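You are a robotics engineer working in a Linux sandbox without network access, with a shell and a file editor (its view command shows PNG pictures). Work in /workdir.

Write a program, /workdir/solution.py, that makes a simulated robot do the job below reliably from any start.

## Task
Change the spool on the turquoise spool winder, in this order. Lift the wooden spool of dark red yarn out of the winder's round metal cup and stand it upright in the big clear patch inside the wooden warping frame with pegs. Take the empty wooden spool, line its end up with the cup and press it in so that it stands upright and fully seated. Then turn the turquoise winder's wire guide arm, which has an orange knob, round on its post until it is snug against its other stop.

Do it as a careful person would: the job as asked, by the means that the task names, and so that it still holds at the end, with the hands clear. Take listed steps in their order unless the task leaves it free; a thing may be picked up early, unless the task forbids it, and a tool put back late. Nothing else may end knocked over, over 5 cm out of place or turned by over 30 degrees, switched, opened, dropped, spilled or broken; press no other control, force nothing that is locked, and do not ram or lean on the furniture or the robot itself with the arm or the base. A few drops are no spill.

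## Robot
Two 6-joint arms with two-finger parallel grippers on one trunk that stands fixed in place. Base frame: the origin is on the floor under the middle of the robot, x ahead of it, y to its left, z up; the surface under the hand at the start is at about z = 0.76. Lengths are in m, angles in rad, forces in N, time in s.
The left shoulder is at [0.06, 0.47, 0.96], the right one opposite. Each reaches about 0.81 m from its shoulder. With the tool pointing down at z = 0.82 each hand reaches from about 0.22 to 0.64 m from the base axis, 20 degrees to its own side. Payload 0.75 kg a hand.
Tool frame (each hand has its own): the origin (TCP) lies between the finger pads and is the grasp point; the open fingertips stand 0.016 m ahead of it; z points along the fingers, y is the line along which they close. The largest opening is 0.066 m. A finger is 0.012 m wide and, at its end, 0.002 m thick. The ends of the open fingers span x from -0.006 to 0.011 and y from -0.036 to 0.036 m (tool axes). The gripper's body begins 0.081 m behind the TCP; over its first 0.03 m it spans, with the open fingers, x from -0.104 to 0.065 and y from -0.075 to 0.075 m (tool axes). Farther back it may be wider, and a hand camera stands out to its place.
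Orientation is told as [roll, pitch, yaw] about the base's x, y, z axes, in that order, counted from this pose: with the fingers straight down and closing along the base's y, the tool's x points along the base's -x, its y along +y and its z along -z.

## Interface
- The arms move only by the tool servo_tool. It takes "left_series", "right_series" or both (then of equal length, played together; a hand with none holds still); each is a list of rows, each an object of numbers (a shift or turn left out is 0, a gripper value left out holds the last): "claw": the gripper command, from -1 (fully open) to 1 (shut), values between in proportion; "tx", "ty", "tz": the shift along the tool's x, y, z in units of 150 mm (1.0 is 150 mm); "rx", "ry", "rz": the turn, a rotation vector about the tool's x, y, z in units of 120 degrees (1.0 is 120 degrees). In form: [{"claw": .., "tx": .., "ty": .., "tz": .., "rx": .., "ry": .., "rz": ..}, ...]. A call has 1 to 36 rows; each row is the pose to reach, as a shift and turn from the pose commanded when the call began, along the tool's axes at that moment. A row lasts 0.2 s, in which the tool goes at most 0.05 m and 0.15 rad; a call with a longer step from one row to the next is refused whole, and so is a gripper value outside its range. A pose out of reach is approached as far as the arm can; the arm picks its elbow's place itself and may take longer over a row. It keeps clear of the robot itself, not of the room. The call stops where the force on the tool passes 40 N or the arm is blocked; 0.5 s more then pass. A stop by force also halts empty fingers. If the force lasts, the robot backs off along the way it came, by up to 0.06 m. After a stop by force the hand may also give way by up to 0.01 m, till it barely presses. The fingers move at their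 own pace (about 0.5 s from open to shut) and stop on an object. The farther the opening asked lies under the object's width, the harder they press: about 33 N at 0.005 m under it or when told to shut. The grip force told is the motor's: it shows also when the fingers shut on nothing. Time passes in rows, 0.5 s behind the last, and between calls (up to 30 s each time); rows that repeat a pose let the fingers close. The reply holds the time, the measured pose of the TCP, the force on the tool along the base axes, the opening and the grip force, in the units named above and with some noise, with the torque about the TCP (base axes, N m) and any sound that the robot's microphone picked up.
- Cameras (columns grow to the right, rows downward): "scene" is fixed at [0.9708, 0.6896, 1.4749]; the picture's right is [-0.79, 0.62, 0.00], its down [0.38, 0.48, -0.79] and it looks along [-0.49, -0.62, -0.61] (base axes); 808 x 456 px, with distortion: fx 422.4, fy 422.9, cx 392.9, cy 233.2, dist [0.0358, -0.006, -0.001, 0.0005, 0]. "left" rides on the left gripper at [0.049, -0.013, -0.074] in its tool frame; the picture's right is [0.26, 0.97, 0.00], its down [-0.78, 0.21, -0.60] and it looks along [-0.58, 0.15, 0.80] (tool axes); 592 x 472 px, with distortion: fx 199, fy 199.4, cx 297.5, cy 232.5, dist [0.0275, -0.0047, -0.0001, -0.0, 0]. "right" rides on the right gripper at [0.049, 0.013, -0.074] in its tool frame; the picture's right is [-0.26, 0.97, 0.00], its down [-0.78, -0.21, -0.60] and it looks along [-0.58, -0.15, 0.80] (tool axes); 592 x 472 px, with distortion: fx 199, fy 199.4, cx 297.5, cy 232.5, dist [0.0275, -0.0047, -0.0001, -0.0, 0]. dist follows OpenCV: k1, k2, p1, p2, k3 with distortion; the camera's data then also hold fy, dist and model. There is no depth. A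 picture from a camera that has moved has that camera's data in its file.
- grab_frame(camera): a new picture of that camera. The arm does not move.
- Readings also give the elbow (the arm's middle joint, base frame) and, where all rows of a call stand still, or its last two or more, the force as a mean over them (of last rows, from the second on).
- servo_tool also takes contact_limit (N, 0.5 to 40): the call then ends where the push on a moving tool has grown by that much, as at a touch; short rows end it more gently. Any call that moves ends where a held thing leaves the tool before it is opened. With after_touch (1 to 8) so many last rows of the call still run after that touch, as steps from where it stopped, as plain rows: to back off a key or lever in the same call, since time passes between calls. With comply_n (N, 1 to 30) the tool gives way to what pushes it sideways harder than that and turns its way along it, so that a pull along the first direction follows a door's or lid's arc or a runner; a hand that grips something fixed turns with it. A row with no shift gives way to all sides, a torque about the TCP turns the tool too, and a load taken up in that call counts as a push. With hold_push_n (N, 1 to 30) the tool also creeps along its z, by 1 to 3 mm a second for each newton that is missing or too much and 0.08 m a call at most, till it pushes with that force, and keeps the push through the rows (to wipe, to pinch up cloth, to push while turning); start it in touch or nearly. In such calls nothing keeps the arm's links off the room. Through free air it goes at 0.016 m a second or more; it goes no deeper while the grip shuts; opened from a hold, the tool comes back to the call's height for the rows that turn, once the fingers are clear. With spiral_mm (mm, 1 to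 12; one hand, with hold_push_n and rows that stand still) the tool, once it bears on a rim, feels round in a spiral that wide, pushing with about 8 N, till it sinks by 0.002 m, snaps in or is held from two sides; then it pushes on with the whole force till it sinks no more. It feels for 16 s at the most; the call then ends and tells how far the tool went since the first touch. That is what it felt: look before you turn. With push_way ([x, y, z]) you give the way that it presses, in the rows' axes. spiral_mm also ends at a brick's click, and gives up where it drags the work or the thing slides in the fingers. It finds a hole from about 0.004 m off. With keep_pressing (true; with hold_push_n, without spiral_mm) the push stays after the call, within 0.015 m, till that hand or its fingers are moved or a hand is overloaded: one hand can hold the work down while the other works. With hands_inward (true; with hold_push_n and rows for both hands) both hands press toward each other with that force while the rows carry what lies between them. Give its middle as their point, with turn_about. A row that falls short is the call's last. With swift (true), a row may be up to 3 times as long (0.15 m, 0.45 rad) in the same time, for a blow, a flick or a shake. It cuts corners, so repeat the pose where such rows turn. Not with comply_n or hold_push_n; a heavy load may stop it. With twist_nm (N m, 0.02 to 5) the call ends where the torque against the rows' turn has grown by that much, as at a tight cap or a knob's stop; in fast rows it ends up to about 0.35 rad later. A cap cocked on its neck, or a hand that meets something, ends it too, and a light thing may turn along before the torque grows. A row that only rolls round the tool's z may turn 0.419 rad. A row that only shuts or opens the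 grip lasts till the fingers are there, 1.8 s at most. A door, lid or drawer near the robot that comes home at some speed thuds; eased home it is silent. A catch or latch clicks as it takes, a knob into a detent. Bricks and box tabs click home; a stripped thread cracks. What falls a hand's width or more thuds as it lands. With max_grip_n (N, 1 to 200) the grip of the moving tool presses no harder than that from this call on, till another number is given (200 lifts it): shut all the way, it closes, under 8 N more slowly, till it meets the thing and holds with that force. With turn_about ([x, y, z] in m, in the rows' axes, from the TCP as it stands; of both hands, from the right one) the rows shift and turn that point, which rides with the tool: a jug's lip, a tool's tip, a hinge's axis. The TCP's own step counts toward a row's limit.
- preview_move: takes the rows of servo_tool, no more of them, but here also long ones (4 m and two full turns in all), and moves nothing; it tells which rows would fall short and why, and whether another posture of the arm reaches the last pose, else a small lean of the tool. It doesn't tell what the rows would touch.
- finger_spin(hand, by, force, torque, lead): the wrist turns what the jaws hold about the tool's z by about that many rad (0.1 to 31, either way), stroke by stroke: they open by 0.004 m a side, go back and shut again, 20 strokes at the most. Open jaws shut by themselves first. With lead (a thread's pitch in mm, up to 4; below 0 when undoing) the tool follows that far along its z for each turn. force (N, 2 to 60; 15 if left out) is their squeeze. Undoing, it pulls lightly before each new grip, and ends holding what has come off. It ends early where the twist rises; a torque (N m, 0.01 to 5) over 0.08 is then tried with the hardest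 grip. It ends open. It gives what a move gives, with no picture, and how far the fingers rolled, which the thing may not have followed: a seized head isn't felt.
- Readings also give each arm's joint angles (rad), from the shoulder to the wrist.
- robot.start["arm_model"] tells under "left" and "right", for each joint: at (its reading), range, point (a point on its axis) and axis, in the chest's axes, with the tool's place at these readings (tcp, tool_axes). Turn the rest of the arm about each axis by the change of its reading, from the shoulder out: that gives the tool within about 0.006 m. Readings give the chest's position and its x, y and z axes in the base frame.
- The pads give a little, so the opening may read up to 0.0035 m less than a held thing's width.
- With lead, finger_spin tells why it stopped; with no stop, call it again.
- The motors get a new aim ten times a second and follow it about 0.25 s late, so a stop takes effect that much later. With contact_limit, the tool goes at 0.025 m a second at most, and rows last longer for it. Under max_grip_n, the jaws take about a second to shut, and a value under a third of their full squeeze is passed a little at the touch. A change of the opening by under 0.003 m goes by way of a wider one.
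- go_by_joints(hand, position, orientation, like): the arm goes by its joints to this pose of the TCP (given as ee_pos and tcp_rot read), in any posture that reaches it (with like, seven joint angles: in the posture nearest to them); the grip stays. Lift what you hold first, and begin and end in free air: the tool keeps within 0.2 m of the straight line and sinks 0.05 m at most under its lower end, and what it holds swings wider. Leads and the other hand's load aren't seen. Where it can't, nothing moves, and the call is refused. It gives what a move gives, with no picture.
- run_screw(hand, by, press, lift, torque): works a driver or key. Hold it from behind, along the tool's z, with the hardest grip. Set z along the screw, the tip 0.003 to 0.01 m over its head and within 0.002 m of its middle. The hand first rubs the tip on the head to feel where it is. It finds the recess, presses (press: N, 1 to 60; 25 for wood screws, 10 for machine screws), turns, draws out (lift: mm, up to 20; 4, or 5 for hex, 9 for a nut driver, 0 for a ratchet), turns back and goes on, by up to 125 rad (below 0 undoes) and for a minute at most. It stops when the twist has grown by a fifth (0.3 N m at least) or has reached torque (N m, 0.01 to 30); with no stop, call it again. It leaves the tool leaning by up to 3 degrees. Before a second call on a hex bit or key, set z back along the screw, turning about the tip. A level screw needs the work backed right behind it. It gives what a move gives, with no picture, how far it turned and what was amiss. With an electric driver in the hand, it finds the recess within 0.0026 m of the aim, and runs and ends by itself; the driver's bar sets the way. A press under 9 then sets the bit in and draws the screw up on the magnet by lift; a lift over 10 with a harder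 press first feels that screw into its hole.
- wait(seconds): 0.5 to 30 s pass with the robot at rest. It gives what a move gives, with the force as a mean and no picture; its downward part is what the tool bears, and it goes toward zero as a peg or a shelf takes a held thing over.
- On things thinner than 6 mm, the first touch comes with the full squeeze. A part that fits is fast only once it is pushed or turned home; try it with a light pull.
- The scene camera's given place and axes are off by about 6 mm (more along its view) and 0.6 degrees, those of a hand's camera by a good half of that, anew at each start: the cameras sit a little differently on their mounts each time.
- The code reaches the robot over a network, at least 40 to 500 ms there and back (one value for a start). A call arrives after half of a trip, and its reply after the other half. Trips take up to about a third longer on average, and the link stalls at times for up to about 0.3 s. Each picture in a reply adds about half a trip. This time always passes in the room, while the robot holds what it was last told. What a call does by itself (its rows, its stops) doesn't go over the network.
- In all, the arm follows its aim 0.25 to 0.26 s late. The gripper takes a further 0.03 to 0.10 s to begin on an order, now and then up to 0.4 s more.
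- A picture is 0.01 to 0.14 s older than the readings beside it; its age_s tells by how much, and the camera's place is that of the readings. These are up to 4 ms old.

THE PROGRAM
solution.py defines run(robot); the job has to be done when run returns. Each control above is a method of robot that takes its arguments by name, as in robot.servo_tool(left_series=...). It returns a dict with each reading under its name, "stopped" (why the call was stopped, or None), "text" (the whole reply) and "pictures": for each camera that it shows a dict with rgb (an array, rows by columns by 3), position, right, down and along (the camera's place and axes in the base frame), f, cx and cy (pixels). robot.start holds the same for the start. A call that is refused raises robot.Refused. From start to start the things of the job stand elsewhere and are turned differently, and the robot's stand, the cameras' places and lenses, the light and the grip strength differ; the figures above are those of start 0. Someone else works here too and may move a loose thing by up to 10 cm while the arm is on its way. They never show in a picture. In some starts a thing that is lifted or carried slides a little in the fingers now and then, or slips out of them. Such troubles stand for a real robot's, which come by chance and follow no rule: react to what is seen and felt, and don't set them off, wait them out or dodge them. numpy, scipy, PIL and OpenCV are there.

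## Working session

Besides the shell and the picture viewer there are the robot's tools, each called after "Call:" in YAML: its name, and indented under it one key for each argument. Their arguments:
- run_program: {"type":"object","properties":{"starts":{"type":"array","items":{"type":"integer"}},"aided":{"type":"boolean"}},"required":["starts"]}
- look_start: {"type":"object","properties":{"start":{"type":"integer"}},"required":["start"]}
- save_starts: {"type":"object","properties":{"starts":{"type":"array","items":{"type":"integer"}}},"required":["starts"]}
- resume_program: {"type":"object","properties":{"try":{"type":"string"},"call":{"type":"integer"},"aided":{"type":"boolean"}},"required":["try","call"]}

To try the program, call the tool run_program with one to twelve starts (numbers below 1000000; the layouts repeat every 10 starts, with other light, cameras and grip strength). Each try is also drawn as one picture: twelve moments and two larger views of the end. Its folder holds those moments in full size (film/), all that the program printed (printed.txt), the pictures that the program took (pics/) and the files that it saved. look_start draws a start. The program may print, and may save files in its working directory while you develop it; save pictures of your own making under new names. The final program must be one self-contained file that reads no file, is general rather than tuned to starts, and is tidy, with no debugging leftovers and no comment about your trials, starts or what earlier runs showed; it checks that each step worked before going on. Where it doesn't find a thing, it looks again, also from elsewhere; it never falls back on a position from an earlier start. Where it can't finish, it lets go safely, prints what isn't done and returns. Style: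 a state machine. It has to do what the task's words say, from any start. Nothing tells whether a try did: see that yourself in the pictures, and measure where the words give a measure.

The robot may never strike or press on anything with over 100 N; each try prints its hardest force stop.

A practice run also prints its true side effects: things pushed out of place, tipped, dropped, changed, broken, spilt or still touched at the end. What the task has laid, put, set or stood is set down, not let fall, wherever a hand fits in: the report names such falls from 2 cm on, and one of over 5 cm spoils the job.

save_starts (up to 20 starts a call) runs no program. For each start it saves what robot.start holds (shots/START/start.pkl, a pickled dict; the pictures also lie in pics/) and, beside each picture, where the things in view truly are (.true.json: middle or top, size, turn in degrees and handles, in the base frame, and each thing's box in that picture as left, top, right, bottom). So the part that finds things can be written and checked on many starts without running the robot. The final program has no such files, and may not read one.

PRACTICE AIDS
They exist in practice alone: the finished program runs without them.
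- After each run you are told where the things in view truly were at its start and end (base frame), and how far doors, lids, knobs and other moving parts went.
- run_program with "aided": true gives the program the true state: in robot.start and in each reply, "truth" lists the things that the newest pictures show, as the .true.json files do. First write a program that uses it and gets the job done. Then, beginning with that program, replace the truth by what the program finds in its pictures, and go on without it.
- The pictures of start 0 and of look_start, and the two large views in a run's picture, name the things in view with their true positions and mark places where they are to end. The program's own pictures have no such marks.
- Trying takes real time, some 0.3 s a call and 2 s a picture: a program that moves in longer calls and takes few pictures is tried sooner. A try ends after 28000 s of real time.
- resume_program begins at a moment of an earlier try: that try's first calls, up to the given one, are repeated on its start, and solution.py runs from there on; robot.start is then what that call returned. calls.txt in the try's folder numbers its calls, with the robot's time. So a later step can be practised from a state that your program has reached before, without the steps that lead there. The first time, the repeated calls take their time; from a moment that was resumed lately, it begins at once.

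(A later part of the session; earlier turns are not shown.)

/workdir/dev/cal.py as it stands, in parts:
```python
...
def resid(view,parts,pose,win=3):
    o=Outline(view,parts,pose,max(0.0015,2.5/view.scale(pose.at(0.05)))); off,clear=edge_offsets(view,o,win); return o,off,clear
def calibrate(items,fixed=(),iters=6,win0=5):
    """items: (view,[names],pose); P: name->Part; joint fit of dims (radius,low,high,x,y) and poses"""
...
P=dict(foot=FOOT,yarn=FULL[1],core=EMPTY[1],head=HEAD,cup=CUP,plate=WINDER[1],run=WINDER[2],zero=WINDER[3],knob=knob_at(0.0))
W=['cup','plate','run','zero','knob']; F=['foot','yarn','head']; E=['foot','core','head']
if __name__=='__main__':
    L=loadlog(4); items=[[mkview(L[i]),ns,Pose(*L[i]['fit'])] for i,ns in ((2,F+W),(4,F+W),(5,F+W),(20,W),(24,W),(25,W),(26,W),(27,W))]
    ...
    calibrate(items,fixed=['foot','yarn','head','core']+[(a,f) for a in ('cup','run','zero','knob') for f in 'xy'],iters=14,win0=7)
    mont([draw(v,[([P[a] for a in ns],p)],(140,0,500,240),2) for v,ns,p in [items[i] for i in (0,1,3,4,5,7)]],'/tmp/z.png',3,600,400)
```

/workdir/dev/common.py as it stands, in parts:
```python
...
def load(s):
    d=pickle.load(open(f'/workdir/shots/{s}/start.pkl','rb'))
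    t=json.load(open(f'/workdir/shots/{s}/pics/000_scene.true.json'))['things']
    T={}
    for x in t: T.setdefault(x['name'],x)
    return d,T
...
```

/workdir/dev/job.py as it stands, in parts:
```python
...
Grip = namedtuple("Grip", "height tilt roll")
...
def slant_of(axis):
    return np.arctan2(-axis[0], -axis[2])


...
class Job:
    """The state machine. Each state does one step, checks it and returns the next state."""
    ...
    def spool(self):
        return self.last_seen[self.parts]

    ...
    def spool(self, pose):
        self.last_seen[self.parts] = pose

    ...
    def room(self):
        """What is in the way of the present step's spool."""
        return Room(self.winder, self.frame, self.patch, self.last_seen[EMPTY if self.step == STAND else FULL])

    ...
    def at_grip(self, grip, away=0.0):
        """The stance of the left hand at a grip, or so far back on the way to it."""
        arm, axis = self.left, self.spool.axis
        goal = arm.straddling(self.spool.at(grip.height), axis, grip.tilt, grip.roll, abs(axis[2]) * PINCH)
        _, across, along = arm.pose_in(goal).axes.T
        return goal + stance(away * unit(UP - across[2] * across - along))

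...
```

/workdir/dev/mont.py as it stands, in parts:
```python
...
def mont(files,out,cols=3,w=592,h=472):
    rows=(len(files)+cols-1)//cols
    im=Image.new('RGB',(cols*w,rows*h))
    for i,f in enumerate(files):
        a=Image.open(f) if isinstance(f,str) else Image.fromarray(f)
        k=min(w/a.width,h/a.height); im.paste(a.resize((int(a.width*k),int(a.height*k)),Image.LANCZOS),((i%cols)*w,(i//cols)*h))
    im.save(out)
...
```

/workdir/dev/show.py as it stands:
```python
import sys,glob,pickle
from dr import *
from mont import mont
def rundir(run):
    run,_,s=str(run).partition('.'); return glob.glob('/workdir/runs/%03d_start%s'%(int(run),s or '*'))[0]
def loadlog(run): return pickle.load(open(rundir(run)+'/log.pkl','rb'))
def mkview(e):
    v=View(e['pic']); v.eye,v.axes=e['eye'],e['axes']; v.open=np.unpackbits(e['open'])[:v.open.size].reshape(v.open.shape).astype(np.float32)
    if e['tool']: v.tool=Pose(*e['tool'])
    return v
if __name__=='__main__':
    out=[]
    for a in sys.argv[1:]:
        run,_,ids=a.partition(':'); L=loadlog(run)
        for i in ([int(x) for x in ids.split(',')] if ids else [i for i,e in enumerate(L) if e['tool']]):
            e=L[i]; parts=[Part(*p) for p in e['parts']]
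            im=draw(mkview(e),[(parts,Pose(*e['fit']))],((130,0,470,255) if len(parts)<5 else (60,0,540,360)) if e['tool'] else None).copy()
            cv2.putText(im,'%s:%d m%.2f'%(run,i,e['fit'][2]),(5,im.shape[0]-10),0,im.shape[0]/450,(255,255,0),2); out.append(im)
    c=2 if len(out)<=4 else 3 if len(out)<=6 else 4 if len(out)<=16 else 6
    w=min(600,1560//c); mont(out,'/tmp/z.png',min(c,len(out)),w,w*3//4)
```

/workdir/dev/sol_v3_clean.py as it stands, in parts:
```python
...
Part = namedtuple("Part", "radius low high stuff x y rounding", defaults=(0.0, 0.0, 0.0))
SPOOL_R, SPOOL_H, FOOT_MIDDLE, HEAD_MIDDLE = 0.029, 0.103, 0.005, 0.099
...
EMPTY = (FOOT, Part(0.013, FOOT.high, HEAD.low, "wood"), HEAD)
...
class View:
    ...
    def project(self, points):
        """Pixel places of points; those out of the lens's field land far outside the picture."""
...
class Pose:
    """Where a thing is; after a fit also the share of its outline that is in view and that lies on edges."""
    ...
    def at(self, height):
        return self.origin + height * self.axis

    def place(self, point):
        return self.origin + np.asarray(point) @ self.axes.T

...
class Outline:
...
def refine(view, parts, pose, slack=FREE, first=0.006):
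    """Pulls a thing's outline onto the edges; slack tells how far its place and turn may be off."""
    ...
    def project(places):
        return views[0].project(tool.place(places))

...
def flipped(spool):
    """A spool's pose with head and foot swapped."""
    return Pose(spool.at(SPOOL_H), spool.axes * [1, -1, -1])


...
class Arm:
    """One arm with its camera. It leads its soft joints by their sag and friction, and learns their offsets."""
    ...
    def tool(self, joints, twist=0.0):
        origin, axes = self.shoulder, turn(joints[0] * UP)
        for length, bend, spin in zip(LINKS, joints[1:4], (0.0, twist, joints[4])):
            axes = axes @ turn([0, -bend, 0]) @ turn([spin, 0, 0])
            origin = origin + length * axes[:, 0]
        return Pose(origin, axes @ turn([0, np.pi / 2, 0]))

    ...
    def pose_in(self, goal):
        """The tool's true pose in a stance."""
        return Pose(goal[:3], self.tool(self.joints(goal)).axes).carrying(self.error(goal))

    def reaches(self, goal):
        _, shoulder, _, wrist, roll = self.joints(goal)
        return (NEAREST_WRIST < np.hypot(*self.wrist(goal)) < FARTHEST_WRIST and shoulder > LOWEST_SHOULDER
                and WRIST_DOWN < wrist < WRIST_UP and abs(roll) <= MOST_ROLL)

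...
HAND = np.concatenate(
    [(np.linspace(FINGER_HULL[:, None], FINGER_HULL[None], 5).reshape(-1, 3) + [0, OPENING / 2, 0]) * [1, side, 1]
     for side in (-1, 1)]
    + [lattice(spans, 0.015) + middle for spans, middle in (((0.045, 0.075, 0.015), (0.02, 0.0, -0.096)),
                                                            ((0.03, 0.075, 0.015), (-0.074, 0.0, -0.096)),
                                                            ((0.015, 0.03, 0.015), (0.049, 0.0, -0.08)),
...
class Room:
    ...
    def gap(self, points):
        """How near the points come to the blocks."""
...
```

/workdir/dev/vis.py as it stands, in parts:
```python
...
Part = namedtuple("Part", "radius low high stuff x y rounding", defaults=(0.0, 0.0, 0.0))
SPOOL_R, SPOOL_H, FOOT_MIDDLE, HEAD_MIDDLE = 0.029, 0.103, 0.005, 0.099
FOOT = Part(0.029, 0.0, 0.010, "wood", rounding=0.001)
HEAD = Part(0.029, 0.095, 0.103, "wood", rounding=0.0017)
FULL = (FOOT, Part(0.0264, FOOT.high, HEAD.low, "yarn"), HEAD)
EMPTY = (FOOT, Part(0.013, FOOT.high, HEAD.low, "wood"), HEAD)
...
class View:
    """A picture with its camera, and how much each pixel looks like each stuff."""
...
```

View /workdir/runs/015_start31/film/08_98s.png

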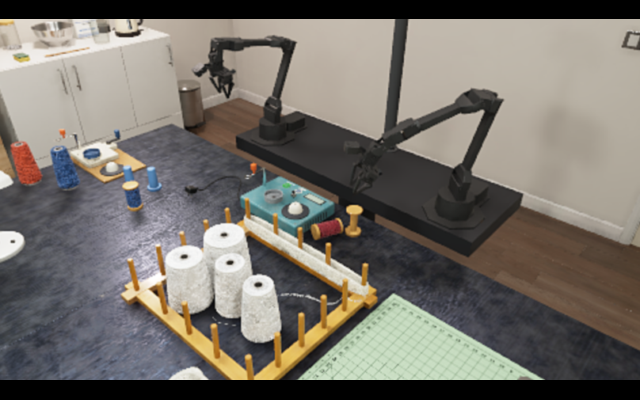

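```bash
cd /workdir/dev && export OMP_NUM_THREADS=1; grep -o " f\[[-0-9 ]*\]/[0-9.]*" ../runs/015_start32/trace.txt | uniq | tr '\n' ' ' | cut -c1-1200; cat > k1.py <<'E'
from cal import *
L=loadlog('15.32'); out=[]
for i in (32,261,228,243,252,253):
    e=L[i]; im=np.asarray(e['pic']['rgb']); v=mkview(e); c=np.clip(v.project(Pose(*e['fit']).at(0.05)),150,v.size-150).astype(int)
    im=cv2.resize(im[c[1]-150:c[1]+150,c[0]-150:c[0]+150],(520,520),interpolation=cv2.INTER_CUBIC).copy(); cv2.putText(im,str(i),(5,30),0,1,(255,255,0),2); out.append(im)
mont(out,'/tmp/z.png',3,520,520)
E
python3 k1.py
```

```text
 f[430 -80 887]/0  f[430 -80 888]/0  f[431 -80 918]/0  f[473 218 789]/90  f[472 218 789]/90  f[473 218 789]/90  f[473 218 819]/89  f[413 312 846]/90  f[414 313 798]/90  f[414 312 794]/90  f[414 311 790]/90  f[415 310 789]/90  f[415 310 789]/91  f[416 310 789]/91  f[415 308 789]/90  f[416 308 790]/90  f[416 311 824]/90  f[438 389 876]/178  f[437 388 826]/178  f[439 388 825]/178  f[437 388 816]/178  f[438 388 812]/178  f[439 387 812]/179  f[440 387 811]/180  f[440 387 812]/180  f[440 387 811]/180  f[440 386 812]/179  f[440 388 846]/179  f[631 341 987]/180  f[708 322 850]/180  f[711 322 829]/180  f[709 320 825]/180  f[709 322 818]/180  f[709 322 812]/180  f[710 322 812]/179  f[711 322 812]/179  f[712 322 812]/179 
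```

View /tmp/z.png

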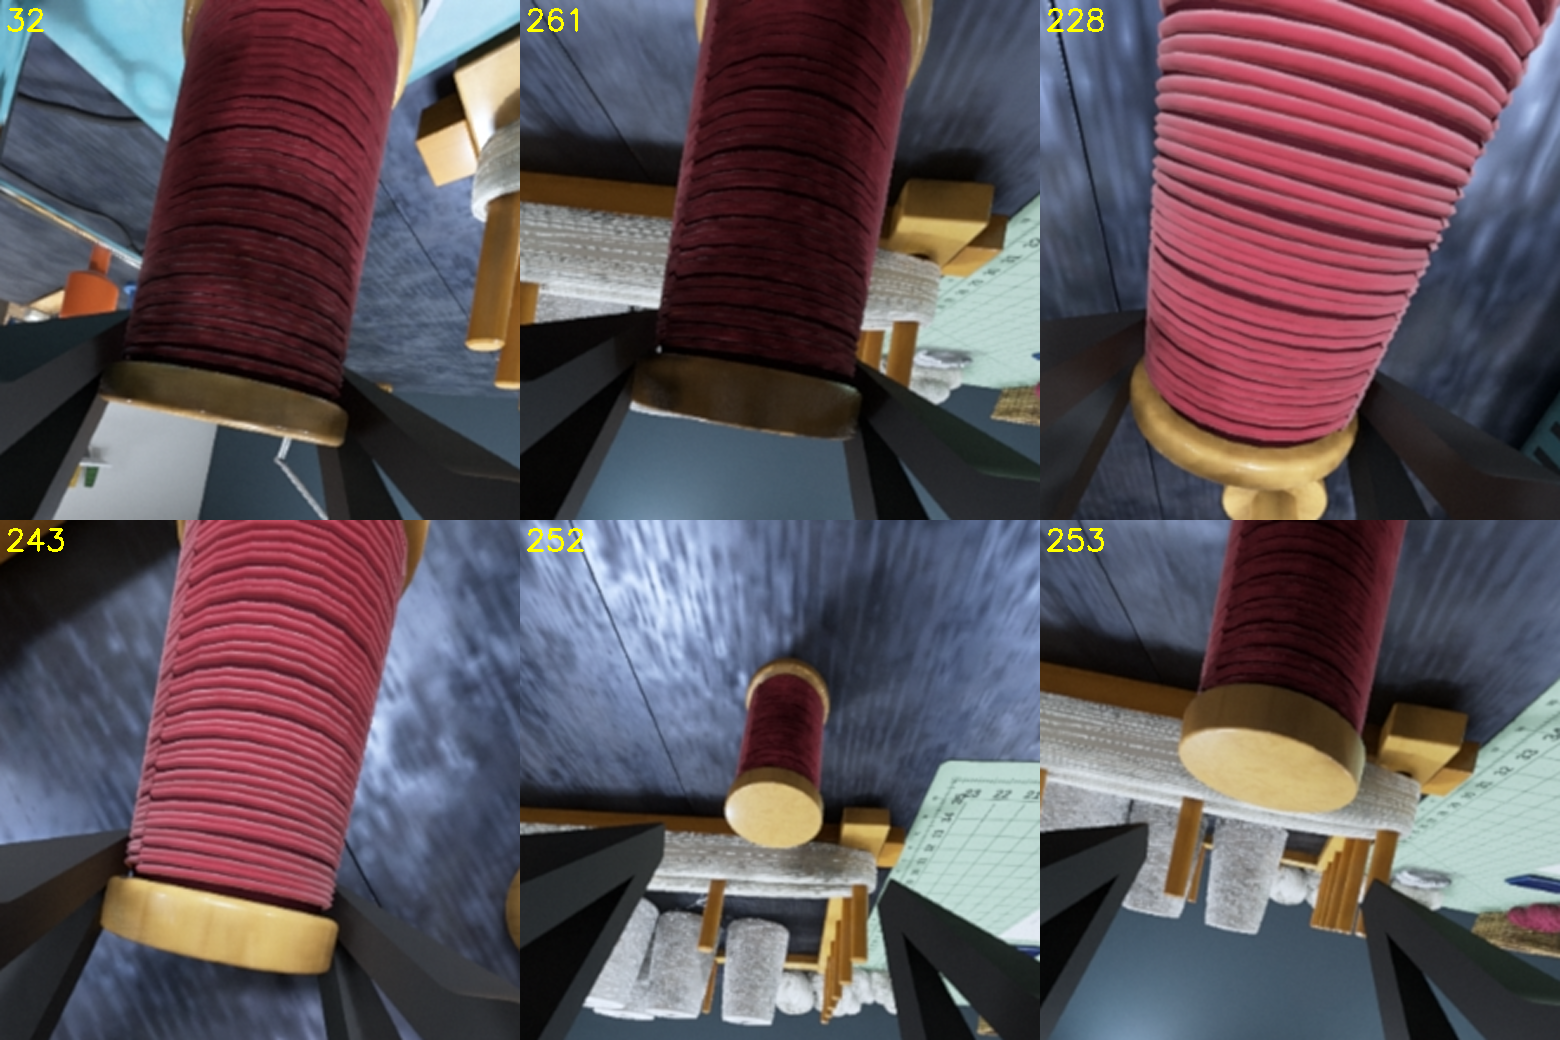

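```bash
cd /workdir/dev && export OMP_NUM_THREADS=1; grep -o "^STATE.*cpu\| w[0-9.]*/[0-9]*" ../runs/015_start32/trace.txt | grep -v "w6[56]" | tr '\n' ' ' | sed 's/STATE //g; s/ cpu//g' | cut -c1-1300; cat > k2.py <<'E'
from cal import *
L=loadlog('15.32')
# entries with right orientation / wrong orientation
right=[28,32,222,223,224,225,230]; wrong=[237,238,239,241,243,250,252,253,259,261,264]
items=[[mkview(L[i]),F,Pose(*L[i]['fit']) if i in right else flipped(Pose(*L[i]['fit']))] for i in right+wrong]
for run in ('13.14','13.16','13.18'):
    M=loadlog(run); last={}
    for i,e in enumerate(M):
        if e['tool'] and len(e['parts'])==3 and e['fit'][2]>0.6: last[e['n']]=i
    for i in list(last.values())[::2]:
        e=M[i]; items.append([mkview(e),F if e['parts'][1][3]=='yarn' else E,Pose(*e['fit'])])
P['foot']=P['foot']._replace(high=0.0115); P['yarn']=P['yarn']._replace(low=0.0115); P['core']=P['core']._replace(low=0.0115)
calibrate(items,fixed=W+[(a,f) for a in F+E for f in 'xy']+[('foot','l'),('head','r')],iters=14,win0=5)
print({a:p.rounding for a,p in P.items()})
E
python3 k2.py | awk '{ if ($0 ~ /^\[/) printf "%s ", $NF; else print }'
```

```text
survey find_patch next_step check_spool take_spool  w52.7/33  w52.7/33 stand_spool  w0.0/25 regroup next_step check_spool take_spool  w54.9/33  w54.8/33 rest_spool  w54.8/33  w54.8/33  w54.8/32  w54.8/33  w54.3/31  w54.2/31  w54.2/31 check_spool take_spool  w53.1/33  w53.1/33 rest_spool  w53.1/33  w53.1/33  w53.1/33  w53.1/33  w53.1/33  w53.1/33  w53.1/33  w53.1/33 check_spool take_spool  w53.7/33  w53.7/33 stand_spool  w53.7/33  w53.7/33  w53.7/33  w53.7/33  w53.7/33  w53.7/32  w53.7/33  w53.7/33  w53.7/32 check_spool next_step check_spool take_spool  w52.5/33  w52.5/32 seat_spool  w0.0/26 regroup next_step check_spool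 take_spool  w52.5/34  w52.5/33 seat_spool  w52.5/33  w52.5/32  w52.4/33  w52.4/34  w52.4/33  w52.4/33  w52.4/34  w52.4/33  w52.4/33  w52.4/32 check_spool next_step review finish next_step finish 
foot [29.  -0.  12.2 -0.  -0. ]
yarn [26.3 11.7 94.5  0.   0. ]
core [13.  11.3 95.  -0.  -0. ]
head [ 29.   95.1 103.6  -0.    0. ]
cup [35.7 -8.5 13.5  0.   0. ]
plate [ 52.3 -14.4 -10.4   0.  115.8]
run [  17.3  -14.9  -13.3 -110.5  -40. ]
zero [  15.3  -14.5  -13.1 -110.5   25. ]
knob [  11.    79.5  100.7    0.  -105. ]
m0.82 m0.88 m0.82 m0.83 m0.91 m0.89 m0.82 m0.84 m0.93 m0.90 m0.88 m0.88 m0.78 m0.91 m0.93 m0.86 m0.87 m0.87 m0.81 m0.91 m0.87 m0.84 m0.99 m0.80 m0.72 m0.85 m0.80 m0.87 m0.84 m0.79 m0.99 m0.99 m0.72 m0.84 m0.80 m0.83 m0.91 m0.84 m0.99 m0.85 m0.78 m0.87 {'foot': np.float64(0.0017737207318815884), 'yarn': np.float64(0.005441240552041324), 'core': np.float64(0.000707491307457142), 'head': np.float64(0.002016108452553708), 'cup': 0, 'plate': 0, 'run': 0, 'zero': 0, 'knob': np.float64(0.001)}
```

```bash
cd /workdir/dev && export OMP_NUM_THREADS=1; cat > k3.py <<'E'
from cal import *
L=loadlog('15.32')
right=[28,32,222,223,224,225,230]; wrong=[237,238,239,241,243,250,252,253,259,261,264]
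sets={'15.32':[[mkview(L[i]),'yarn',Pose(*L[i]['fit']) if i in right else flipped(Pose(*L[i]['fit']))] for i in right+wrong]}
for run in ('13.14','13.15','13.16','13.20','13.22'):
    M=loadlog(run); last={}
    for i,e in enumerate(M):
        if e['tool'] and len(e['parts'])==3 and e['fit'][2]>0.6: last[e['n']]=i
    sets[run]=[[mkview(M[i]),M[i]['parts'][1][3],Pose(*M[i]['fit'])] for i in last.values()]
for fh,fr,hr in ((0.010,0.001,0.0017),(0.012,0.001,0.0017),(0.012,0.0015,0.002)):
    foot=Part(0.029,0,fh,'wood',rounding=fr); head=Part(0.029,0.095,0.103,'wood',rounding=hr); allm=[]
    print(fh,fr,hr)
    for run,items in sets.items():
        r=[]
        for v,s,f in items:
            ps=(foot,Part(0.0264 if s=='yarn' else 0.013,fh,0.095,s),head)
            a=refine(v,ps,f,first=0.003); b=refine(v,ps,flipped(f),first=0.003); allm.append(a.match)
            r.append('%s%.0f:%+.0f'%(s[0],100*np.linalg.norm(f.at(0.05)-v.eye),(a.match-b.match)*100))
        print(' ',run,' '.join(r))
    print('  mean',np.mean(allm).round(3),np.min(allm).round(3))
E
python3 k3.py
```

```text
0.01 0.001 0.0017
  15.32 y10:+10 y10:+12 y28:+5 y13:-8 y8:-11 y8:-7 y8:-13 y27:+10 y16:+3 y11:-1 y10:-2 y10:-2 y10:-16 y25:-5 y15:+9 y11:-0 y11:-15 y11:-2
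  13.14 y26:+14 y15:+7 y10:+9 y10:+15 y10:+16 y10:+16 y10:+9 y25:+3 w25:+20 w15:+30 w10:+18 w10:+20 w10:+15 w10:+11 w25:+8
  13.15 y26:+7 y15:+6 y10:+9 y10:+21 y10:+16 y10:+10 y10:+13 y25:+11 w25:+19 w16:+25 w10:+22 w10:+23 w10:+10 w9:+24 w25:+7
  13.16 y26:+8 y15:+8 y10:+15 y10:+16 y10:+18 y10:+17 y10:+15 y25:+3 w26:+20 w30:+13 w16:+28 w10:+27 w10:+24 w10:+22 w10:+26 w25:+11
  13.20 y27:+8 y16:+9 y10:+17 y10:+12 y10:+13 y10:+9 y10:+15 y25:+13 w26:+18 w16:+30 w11:+24 w10:+20 w10:+15 w9:+23 w25:+9
  13.22 y26:+6 y15:+8 y10:+10 y10:+10 y10:+10 y10:+11 y10:+12 y25:+12 w26:+20 w15:+26 w10:+31 w10:+27 w10:+26 w10:+19 w25:+11
  mean 0.834 0.546
0.012 0.001 0.0017
  15.32 y10:+21 y10:+15 y28:+15 y13:-14 y8:-32 y8:-15 y8:-17 y27:+13 y16:+4 y11:+14 y10:+12 y10:+12 y10:+8 y25:-4 y15:+11 y11:+11 y11:+13 y11:+9
  13.14 y26:+15 y15:+16 y10:+10 y10:+17 y10:+19 y10:+16 y10:+13 y25:+17 w25:+23 w15:+34 w10:+23 w10:+25 w10:+22 w10:+20 w25:+4
  13.15 y26:+17 y15:+14 y10:+19 y10:+23 y10:+23 y10:+22 y10:+19 y25:+16 w25:+23 w16:+33 w10:+32 w10:+26 w10:+21 w9:+17 w25:+4
  13.16 y26:+14 y15:+17 y10:+17 y10:+19 y10:+24 y10:+26 y10:+22 y25:+15 w26:+23 w30:+19 w16:+31 w10:+22 w10:+24 w10:+23 w10:+17 w25:+6
  13.20 y27:+14 y16:+19 y10:+21 y10:+22 y10:+20 y10:+20 y10:+21 y25:+16 w26:+21 w16:+30 w11:+24 w10:+23 w10:+15 w9:+27 w25:+9
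  13.22 y26:+13 y15:+18 y10:+21 y10:+24 y10:+16 y10:+21 y10:+22 y25:+16 w26:+23 w15:+25 w10:+33 w10:+30 w10:+29 w10:+22 w25:+9
  mean 0.849 0.59
0.012 0.0015 0.002
  15.32 y10:+21 y10:+15 y28:+16 y13:-16 y8:-20 y8:-14 y8:-17 y27:+15 y16:+7 y11:+13 y10:+12 y10:+11 y10:+8 y25:-4 y15:+12 y11:+11 y11:+12 y11:+8
  13.14 y26:+16 y15:+15 y10:+13 y10:+18 y10:+21 y10:+18 y10:+14 y25:+16 w25:+23 w15:+34 w10:+25 w10:+25 w10:+22 w10:+20 w25:+5
  13.15 y26:+17 y15:+13 y10:+15 y10:+24 y10:+24 y10:+22 y10:+20 y25:+15 w25:+23 w16:+32 w10:+33 w10:+27 w10:+23 w9:+26 w25:+4
  13.16 y26:+17 y15:+15 y10:+18 y10:+20 y10:+24 y10:+26 y10:+22 y25:+15 w26:+25 w30:+20 w16:+31 w10:+26 w10:+27 w10:+26 w10:+26 w25:+8
  13.20 y27:+16 y16:+18 y10:+22 y10:+23 y10:+21 y10:+18 y10:+21 y25:+15 w26:+22 w16:+30 w11:+28 w10:+24 w10:+19 w9:+29 w25:+5
  13.22 y26:+14 y15:+16 y10:+20 y10:+24 y10:+16 y10:+21 y10:+22 y25:+16 w26:+23 w15:+25 w10:+36 w10:+34 w10:+32 w10:+23 w25:+10
  mean 0.855 0.615
```

```bash
cd /workdir/dev && export OMP_NUM_THREADS=1; sed -i 's/^FOOT = Part(0.029, 0.0, 0.010, "wood", rounding=0.001)/FOOT = Part(0.029, 0.0, 0.012, "wood", rounding=0.0015)/; s/^HEAD = Part(0.029, 0.095, 0.103, "wood", rounding=0.0017)/HEAD = Part(0.029, 0.095, 0.103, "wood", rounding=0.002)/; s/0.029, 0.103, 0.005, 0.099/0.029, 0.103, 0.006, 0.099/' vis.py; cat > k4.py <<'E'
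from cal import *
def pic(v,ps,f,R=200):
    k=3; im=cv2.resize((np.clip(v.rgb,0,1)**0.8*255).astype(np.uint8),None,fx=k,fy=k,interpolation=cv2.INTER_CUBIC)
    o,off,clear=resid(v,ps,f,2.5)
    for u,n,d,c,b in zip(o.uv,o.normal,off,clear,o.border):
        if abs(u).max()<2000: cv2.circle(im,tuple(((u+.5)*k).astype(int).tolist()),3,(0,0,255) if not b else (255,0,255) if c<0.4 else (0,255,0) if abs(d)<1 else (255,0,0),-1)
    c=np.clip(v.project(f.at(0.05)),R,v.size-R).astype(int); im=im[(c[1]-R)*k:(c[1]+R)*k,(c[0]-R)*k:(c[0]+R)*k].copy()
    cv2.putText(im,'m%.2f'%f.match,(10,im.shape[0]-20),0,2,(255,255,0),4); return im
if __name__=='__main__':
    L=loadlog('15.32'); out=[]
    for fl in (0,1):
        for i in (223,224,252):
            v=mkview(L[i]); f=Pose(*L[i]['fit']); f=flipped(f) if (i==252)!=fl else f
            out.append(pic(v,FULL,refine(v,FULL,f,first=0.003),170 if i!=252 else 70))
    mont(out,'/tmp/z.png',3,520,520)
E
python3 k4.py
```

```text
(no output)
```

View /tmp/z.png

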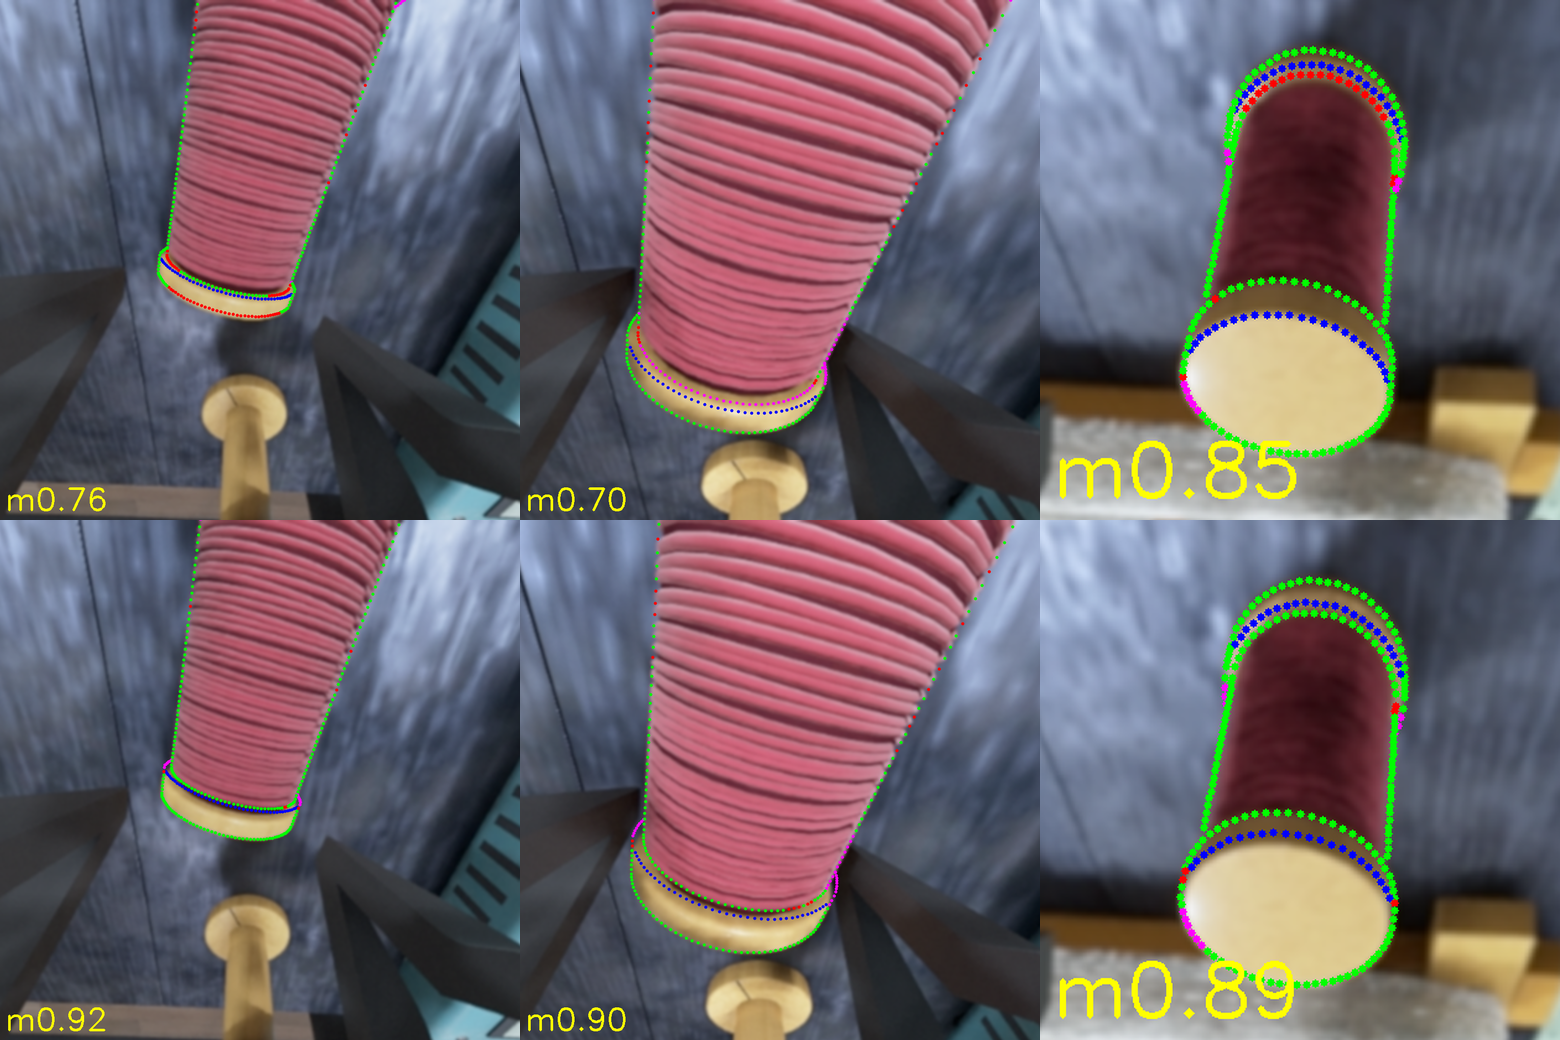

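```bash
cd /workdir/dev && export OMP_NUM_THREADS=1; python3 - <<'E'
import re
s=open('k2.py').read()
s=s.replace("P['foot']=P['foot']._replace(high=0.0115); P['yarn']=P['yarn']._replace(low=0.0115); P['core']=P['core']._replace(low=0.0115)","P['yarn']=P['yarn']._replace(high=0.092)")
s=s.replace("[('foot','l'),('head','r')]","[('foot','l'),('head','r'),('yarn','b'),('core','b')]")
open('k2.py','w').write(s)
s=open('k3.py').read()
s=s.replace("for fh,fr,hr in ((0.010,0.001,0.0017),(0.012,0.001,0.0017),(0.012,0.0015,0.002)):","for fh,fr,hr,yl,yh in eval(sys.argv[1]):").replace("print(fh,fr,hr)","print(fh,fr,hr,yl,yh)").replace("Part(0.0264 if s=='yarn' else 0.013,fh,0.095,s)","Part(0.0264,yl,yh,s) if s=='yarn' else Part(0.013,fh,0.095,s)")
s=s.replace("'13.14','13.15','13.16','13.20','13.22'","'13.14','13.15','13.22'")
open('k3.py','w').write(s)
E
python3 k2.py | awk '{ if ($0 ~ /^\[/) printf "%s ", $NF; else print }' | grep -v "^cup\|^plate\|^run\|^zero\|^knob"; python3 k3.py "[(0.012,0.0015,0.002,0.012,0.092),(0.012,0.0015,0.002,0.013,0.091)]"
```

```text
foot [29.  -0.  12.2 -0.  -0. ]
yarn [26.3 14.7 91.4  0.   0. ]
core [13.  11.7 95.  -0.   0. ]
head [ 29.   94.9 103.3  -0.    0. ]
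m0.87 m0.88 m0.84 m0.95 m0.90 m0.88 m0.82 m0.79 m0.93 m0.90 m0.84 m0.83 m0.72 m0.93 m0.81 m0.84 m0.85 m0.87 m0.79 m0.92 m0.87 m0.87 m0.99 m0.80 m0.71 m0.86 m0.79 m0.88 m0.83 m0.80 m0.99 m0.99 m0.72 m0.84 m0.79 m0.89 m0.91 m0.85 m0.99 m0.83 m0.78 m0.86 {'foot': np.float64(0.0020292934399436142), 'yarn': np.float64(1.4326362992446974e-07), 'core': np.float64(2.2832790035724075e-09), 'head': np.float64(0.0018729516945701422), 'cup': 0, 'plate': 0, 'run': 0, 'zero': 0, 'knob': np.float64(0.001)}
0.012 0.0015 0.002 0.012 0.092
  15.32 y10:+22 y10:+15 y28:+10 y13:-10 y8:-7 y8:-2 y8:-5 y27:+10 y16:+11 y11:+19 y10:+21 y10:+24 y10:+10 y25:+4 y15:+19 y11:+14 y11:+15 y11:+12
  13.14 y26:+6 y15:+4 y10:+11 y10:+17 y10:+20 y10:+17 y10:+13 y25:+13 w25:+23 w15:+34 w10:+25 w10:+25 w10:+22 w10:+20 w25:+5
  13.15 y26:+10 y15:+3 y10:+15 y10:+23 y10:+24 y10:+22 y10:+20 y25:+13 w25:+23 w16:+32 w10:+33 w10:+27 w10:+23 w9:+26 w25:+4
  13.22 y26:+8 y15:+7 y10:+21 y10:+24 y10:+15 y10:+21 y10:+22 y25:+12 w26:+23 w15:+25 w10:+36 w10:+34 w10:+32 w10:+23 w25:+10
  mean 0.856 0.715
0.012 0.0015 0.002 0.013 0.091
  15.32 y10:+22 y10:+16 y28:+9 y13:+10 y8:+10 y8:+13 y8:+9 y27:+10 y16:+10 y11:+20 y10:+29 y10:+31 y10:+7 y25:+8 y15:+15 y11:+13 y11:+14 y11:+10
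  13.14 y26:+4 y15:+9 y10:+13 y10:+20 y10:+24 y10:+17 y10:+15 y25:+14 w25:+23 w15:+34 w10:+25 w10:+25 w10:+22 w10:+20 w25:+5
  13.15 y26:+4 y15:+7 y10:+26 y10:+25 y10:+25 y10:+24 y10:+25 y25:+13 w25:+23 w16:+32 w10:+33 w10:+27 w10:+23 w9:+26 w25:+4
  13.22 y26:+6 y15:+13 y10:+22 y10:+26 y10:+18 y10:+14 y10:+24 y25:+14 w26:+23 w15:+25 w10:+36 w10:+34 w10:+32 w10:+23 w25:+10
  mean 0.861 0.715
```

```bash
cd /workdir/dev && export OMP_NUM_THREADS=1; python3 k3.py "[(0.012,0.0018,0.0018,0.014,0.091),(0.012,0.0018,0.0018,0.0135,0.0913)]"; cat > k5.py <<'E'
from cal import *
from job import *
import job as J
def mkjob(run,k):
    d=[e['job'] for e in loadlog(run) if 'job' in e][k]
    class R: start=pickle.load(open('/workdir/shots/0/start.pkl','rb'))
    j=Job(R); P_=lambda v:Pose(v['origin'],v['axes'])
    j.winder,j.frame,j.patch,j.step=P_(d['winder']),P_(d['frame']),d['patch'],d['step']
    j.last_seen={FULL:P_(d['seen']['yarn']),EMPTY:P_(d['seen']['wood'])}; j.left.offsets=d['offsets']; return j
if __name__=='__main__':
    j=mkjob('15.31',1); arm=j.left; room=j.room()
    for h in (HEAD_MIDDLE,0.05,FOOT_MIDDLE):
        for r in (0,-2.1,2.1):
            s=''
            for t in range(-30,41,10):
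                g=Grip(h,np.radians(t)-arm.offsets[1:4].sum(),r); goal=j.at_grip(g); tool=arm.pose_in(goal); pts=tool.place(HAND); gs=[]
                for th in list(room.things):
                    r2=j.room(); r2.things=[th]; gs.append(r2.gap(pts))
                s+=' t%d s%.0f %s%s%.0f|'%(t,np.degrees(slant_of(j.spool.axis@tool.axes)),'' if arm.reaches(goal) else 'X','RWFS'[np.argmin(gs)],min(gs)*1e3)
            print(h,'r%.0f'%np.degrees(goal[4]),s)
E
python3 k5.py
```

```text
0.012 0.0018 0.0018 0.014 0.091
  15.32 y10:+15 y10:+11 y28:-4 y13:+21 y8:+22 y8:+22 y8:+15 y27:+7 y16:+14 y11:+21 y10:+30 y10:+31 y10:+9 y25:+11 y15:+2 y11:+16 y11:+15 y11:+11
  13.14 y26:+7 y15:+11 y10:+4 y10:+14 y10:+15 y10:+13 y10:+11 y25:+6 w25:+22 w15:+36 w10:+24 w10:+25 w10:+25 w10:+20 w25:+6
  13.15 y26:-5 y15:+9 y10:+19 y10:+20 y10:+19 y10:+21 y10:+23 y25:+7 w25:+22 w16:+31 w10:+33 w10:+28 w10:+24 w9:+27 w25:+3
  13.22 y26:-4 y15:+16 y10:+17 y10:+18 y10:+12 y10:+16 y10:+18 y25:+7 w26:+22 w15:+24 w10:+35 w10:+31 w10:+31 w10:+24 w25:+11
  mean 0.866 0.717
0.012 0.0018 0.0018 0.0135 0.0913
  15.32 y10:+16 y10:+11 y28:-5 y13:+15 y8:+10 y8:+17 y8:+12 y27:+8 y16:+10 y11:+14 y10:+28 y10:+31 y10:+10 y25:+8 y15:+9 y11:+16 y11:+16 y11:+12
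  13.14 y26:+2 y15:+5 y10:+11 y10:+16 y10:+17 y10:+13 y10:+16 y25:+3 w25:+22 w15:+36 w10:+24 w10:+25 w10:+25 w10:+20 w25:+6
  13.15 y26:+6 y15:+5 y10:+25 y10:+20 y10:+21 y10:+16 y10:+26 y25:+13 w25:+22 w16:+31 w10:+33 w10:+28 w10:+24 w9:+27 w25:+3
  13.22 y26:+3 y15:+11 y10:+18 y10:+20 y10:+14 y10:+21 y10:+20 y25:+13 w26:+22 w15:+24 w10:+35 w10:+31 w10:+31 w10:+24 w25:+11
  mean 0.864 0.717
0.099 r-28  t-30 s-116 W-29| t-20 s-107 W-11| t-10 s-98 S-7| t0 s-89 S-11| t10 s-80 S-21| t20 s-71 S-28| t30 s-62 S-29| t40 s-53 S-24|
0.099 r-172  t-30 s121 W-9| t-20 s110 W4| t-10 s100 S7| t0 s89 S4| t10 s79 S-8| t20 s68 S-17| t30 s58 S-19| t40 s48 S-26|
0.099 r152  t-30 s116 W-12| t-20 s107 S-2| t-10 s98 S-9| t0 s89 S-14| t10 s80 S-21| t20 s71 S-30| t30 s62 S-30| t40 s53 S-31|
0.05 r-25  t-30 s-117 W-22| t-20 s-108 W-10| t-10 s-98 W-7| t0 s-89 S-10| t10 s-80 S-20| t20 s-71 S-26| t30 s-62 S-36| t40 s-53 S-35|
0.05 r-172  t-30 s120 W-13| t-20 s110 W-2| t-10 s100 W3| t0 s89 S4| t10 s79 S-15| t20 s68 S-30| t30 s58 S-34| t40 s48 S-35|
0.05 r155  t-30 s117 W-14| t-20 s108 W-12| t-10 s98 W-6| t0 s89 W2| t10 s80 S-15| t20 s71 S-27| t30 s62 S-33| t40 s53 S-36|
0.006 r-23  t-30 s-117 XF-17| t-20 s-108 W-9| t-10 s-99 W-5| t0 s-89 W-2| t10 s-80 W1| t20 s-70 S-1| t30 s-61 S-12| t40 s-52 S-24|
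0.006 r-172  t-30 s120 XW-16| t-20 s110 W-14| t-10 s100 W-10| t0 s89 W-7| t10 s79 S-15| t20 s68 S-28| t30 s58 S-37| t40 s48 S-37|
0.006 r157  t-30 s117 XW-24| t-20 s108 W-19| t-10 s99 W-14| t0 s89 W-11| t10 s80 S-14| t20 s70 S-25| t30 s61 S-37| t40 s52 S-38|
```

```bash
cd /workdir/dev && export OMP_NUM_THREADS=1; sed -i 's/^FULL = (FOOT, Part(0.0264, FOOT.high, HEAD.low, "yarn"), HEAD)/FULL = (FOOT, Part(0.0264, 0.013, 0.091, "yarn"), HEAD)/' vis.py; cat > k6.py <<'E'
from cal import *
from job import *
out=[]
for s in (0,3,5,7,8,9):
    st=pickle.load(open('/workdir/shots/%d/start.pkl'%s,'rb'))
    class R: start=st
    a=Arm(R,'left'); v=View(st['pictures']['scene']); k=4
    im=cv2.resize((np.clip(np.asarray(st['pictures']['scene']['rgb'])/255,0,1)**0.55*255).astype(np.uint8),None,fx=k,fy=k,interpolation=cv2.INTER_CUBIC)
    t=a.reading; B=np.array([[x,y,z] for z in (-0.081,-0.111) for x,y in ((-0.104,-0.075),(-0.104,0.075),(0.065,0.075),(0.065,-0.075))])
    uv=((v.project(t.place(B))+.5)*k).astype(np.int32); cv2.polylines(im,[uv[:4],uv[4:]],True,(0,255,0),1); cv2.line(im,tuple(uv[0].tolist()),tuple(uv[1].tolist()),(255,0,0),2)
    c=np.clip(v.project(t.place([0,0,-0.08])),65,v.size-65).astype(int); out.append(im[(c[1]-65)*k:(c[1]+65)*k,(c[0]-65)*k:(c[0]+65)*k])
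mont(out,'/tmp/z.png',3,480,480)
E
python3 k6.py
```

```text
(no output)
```

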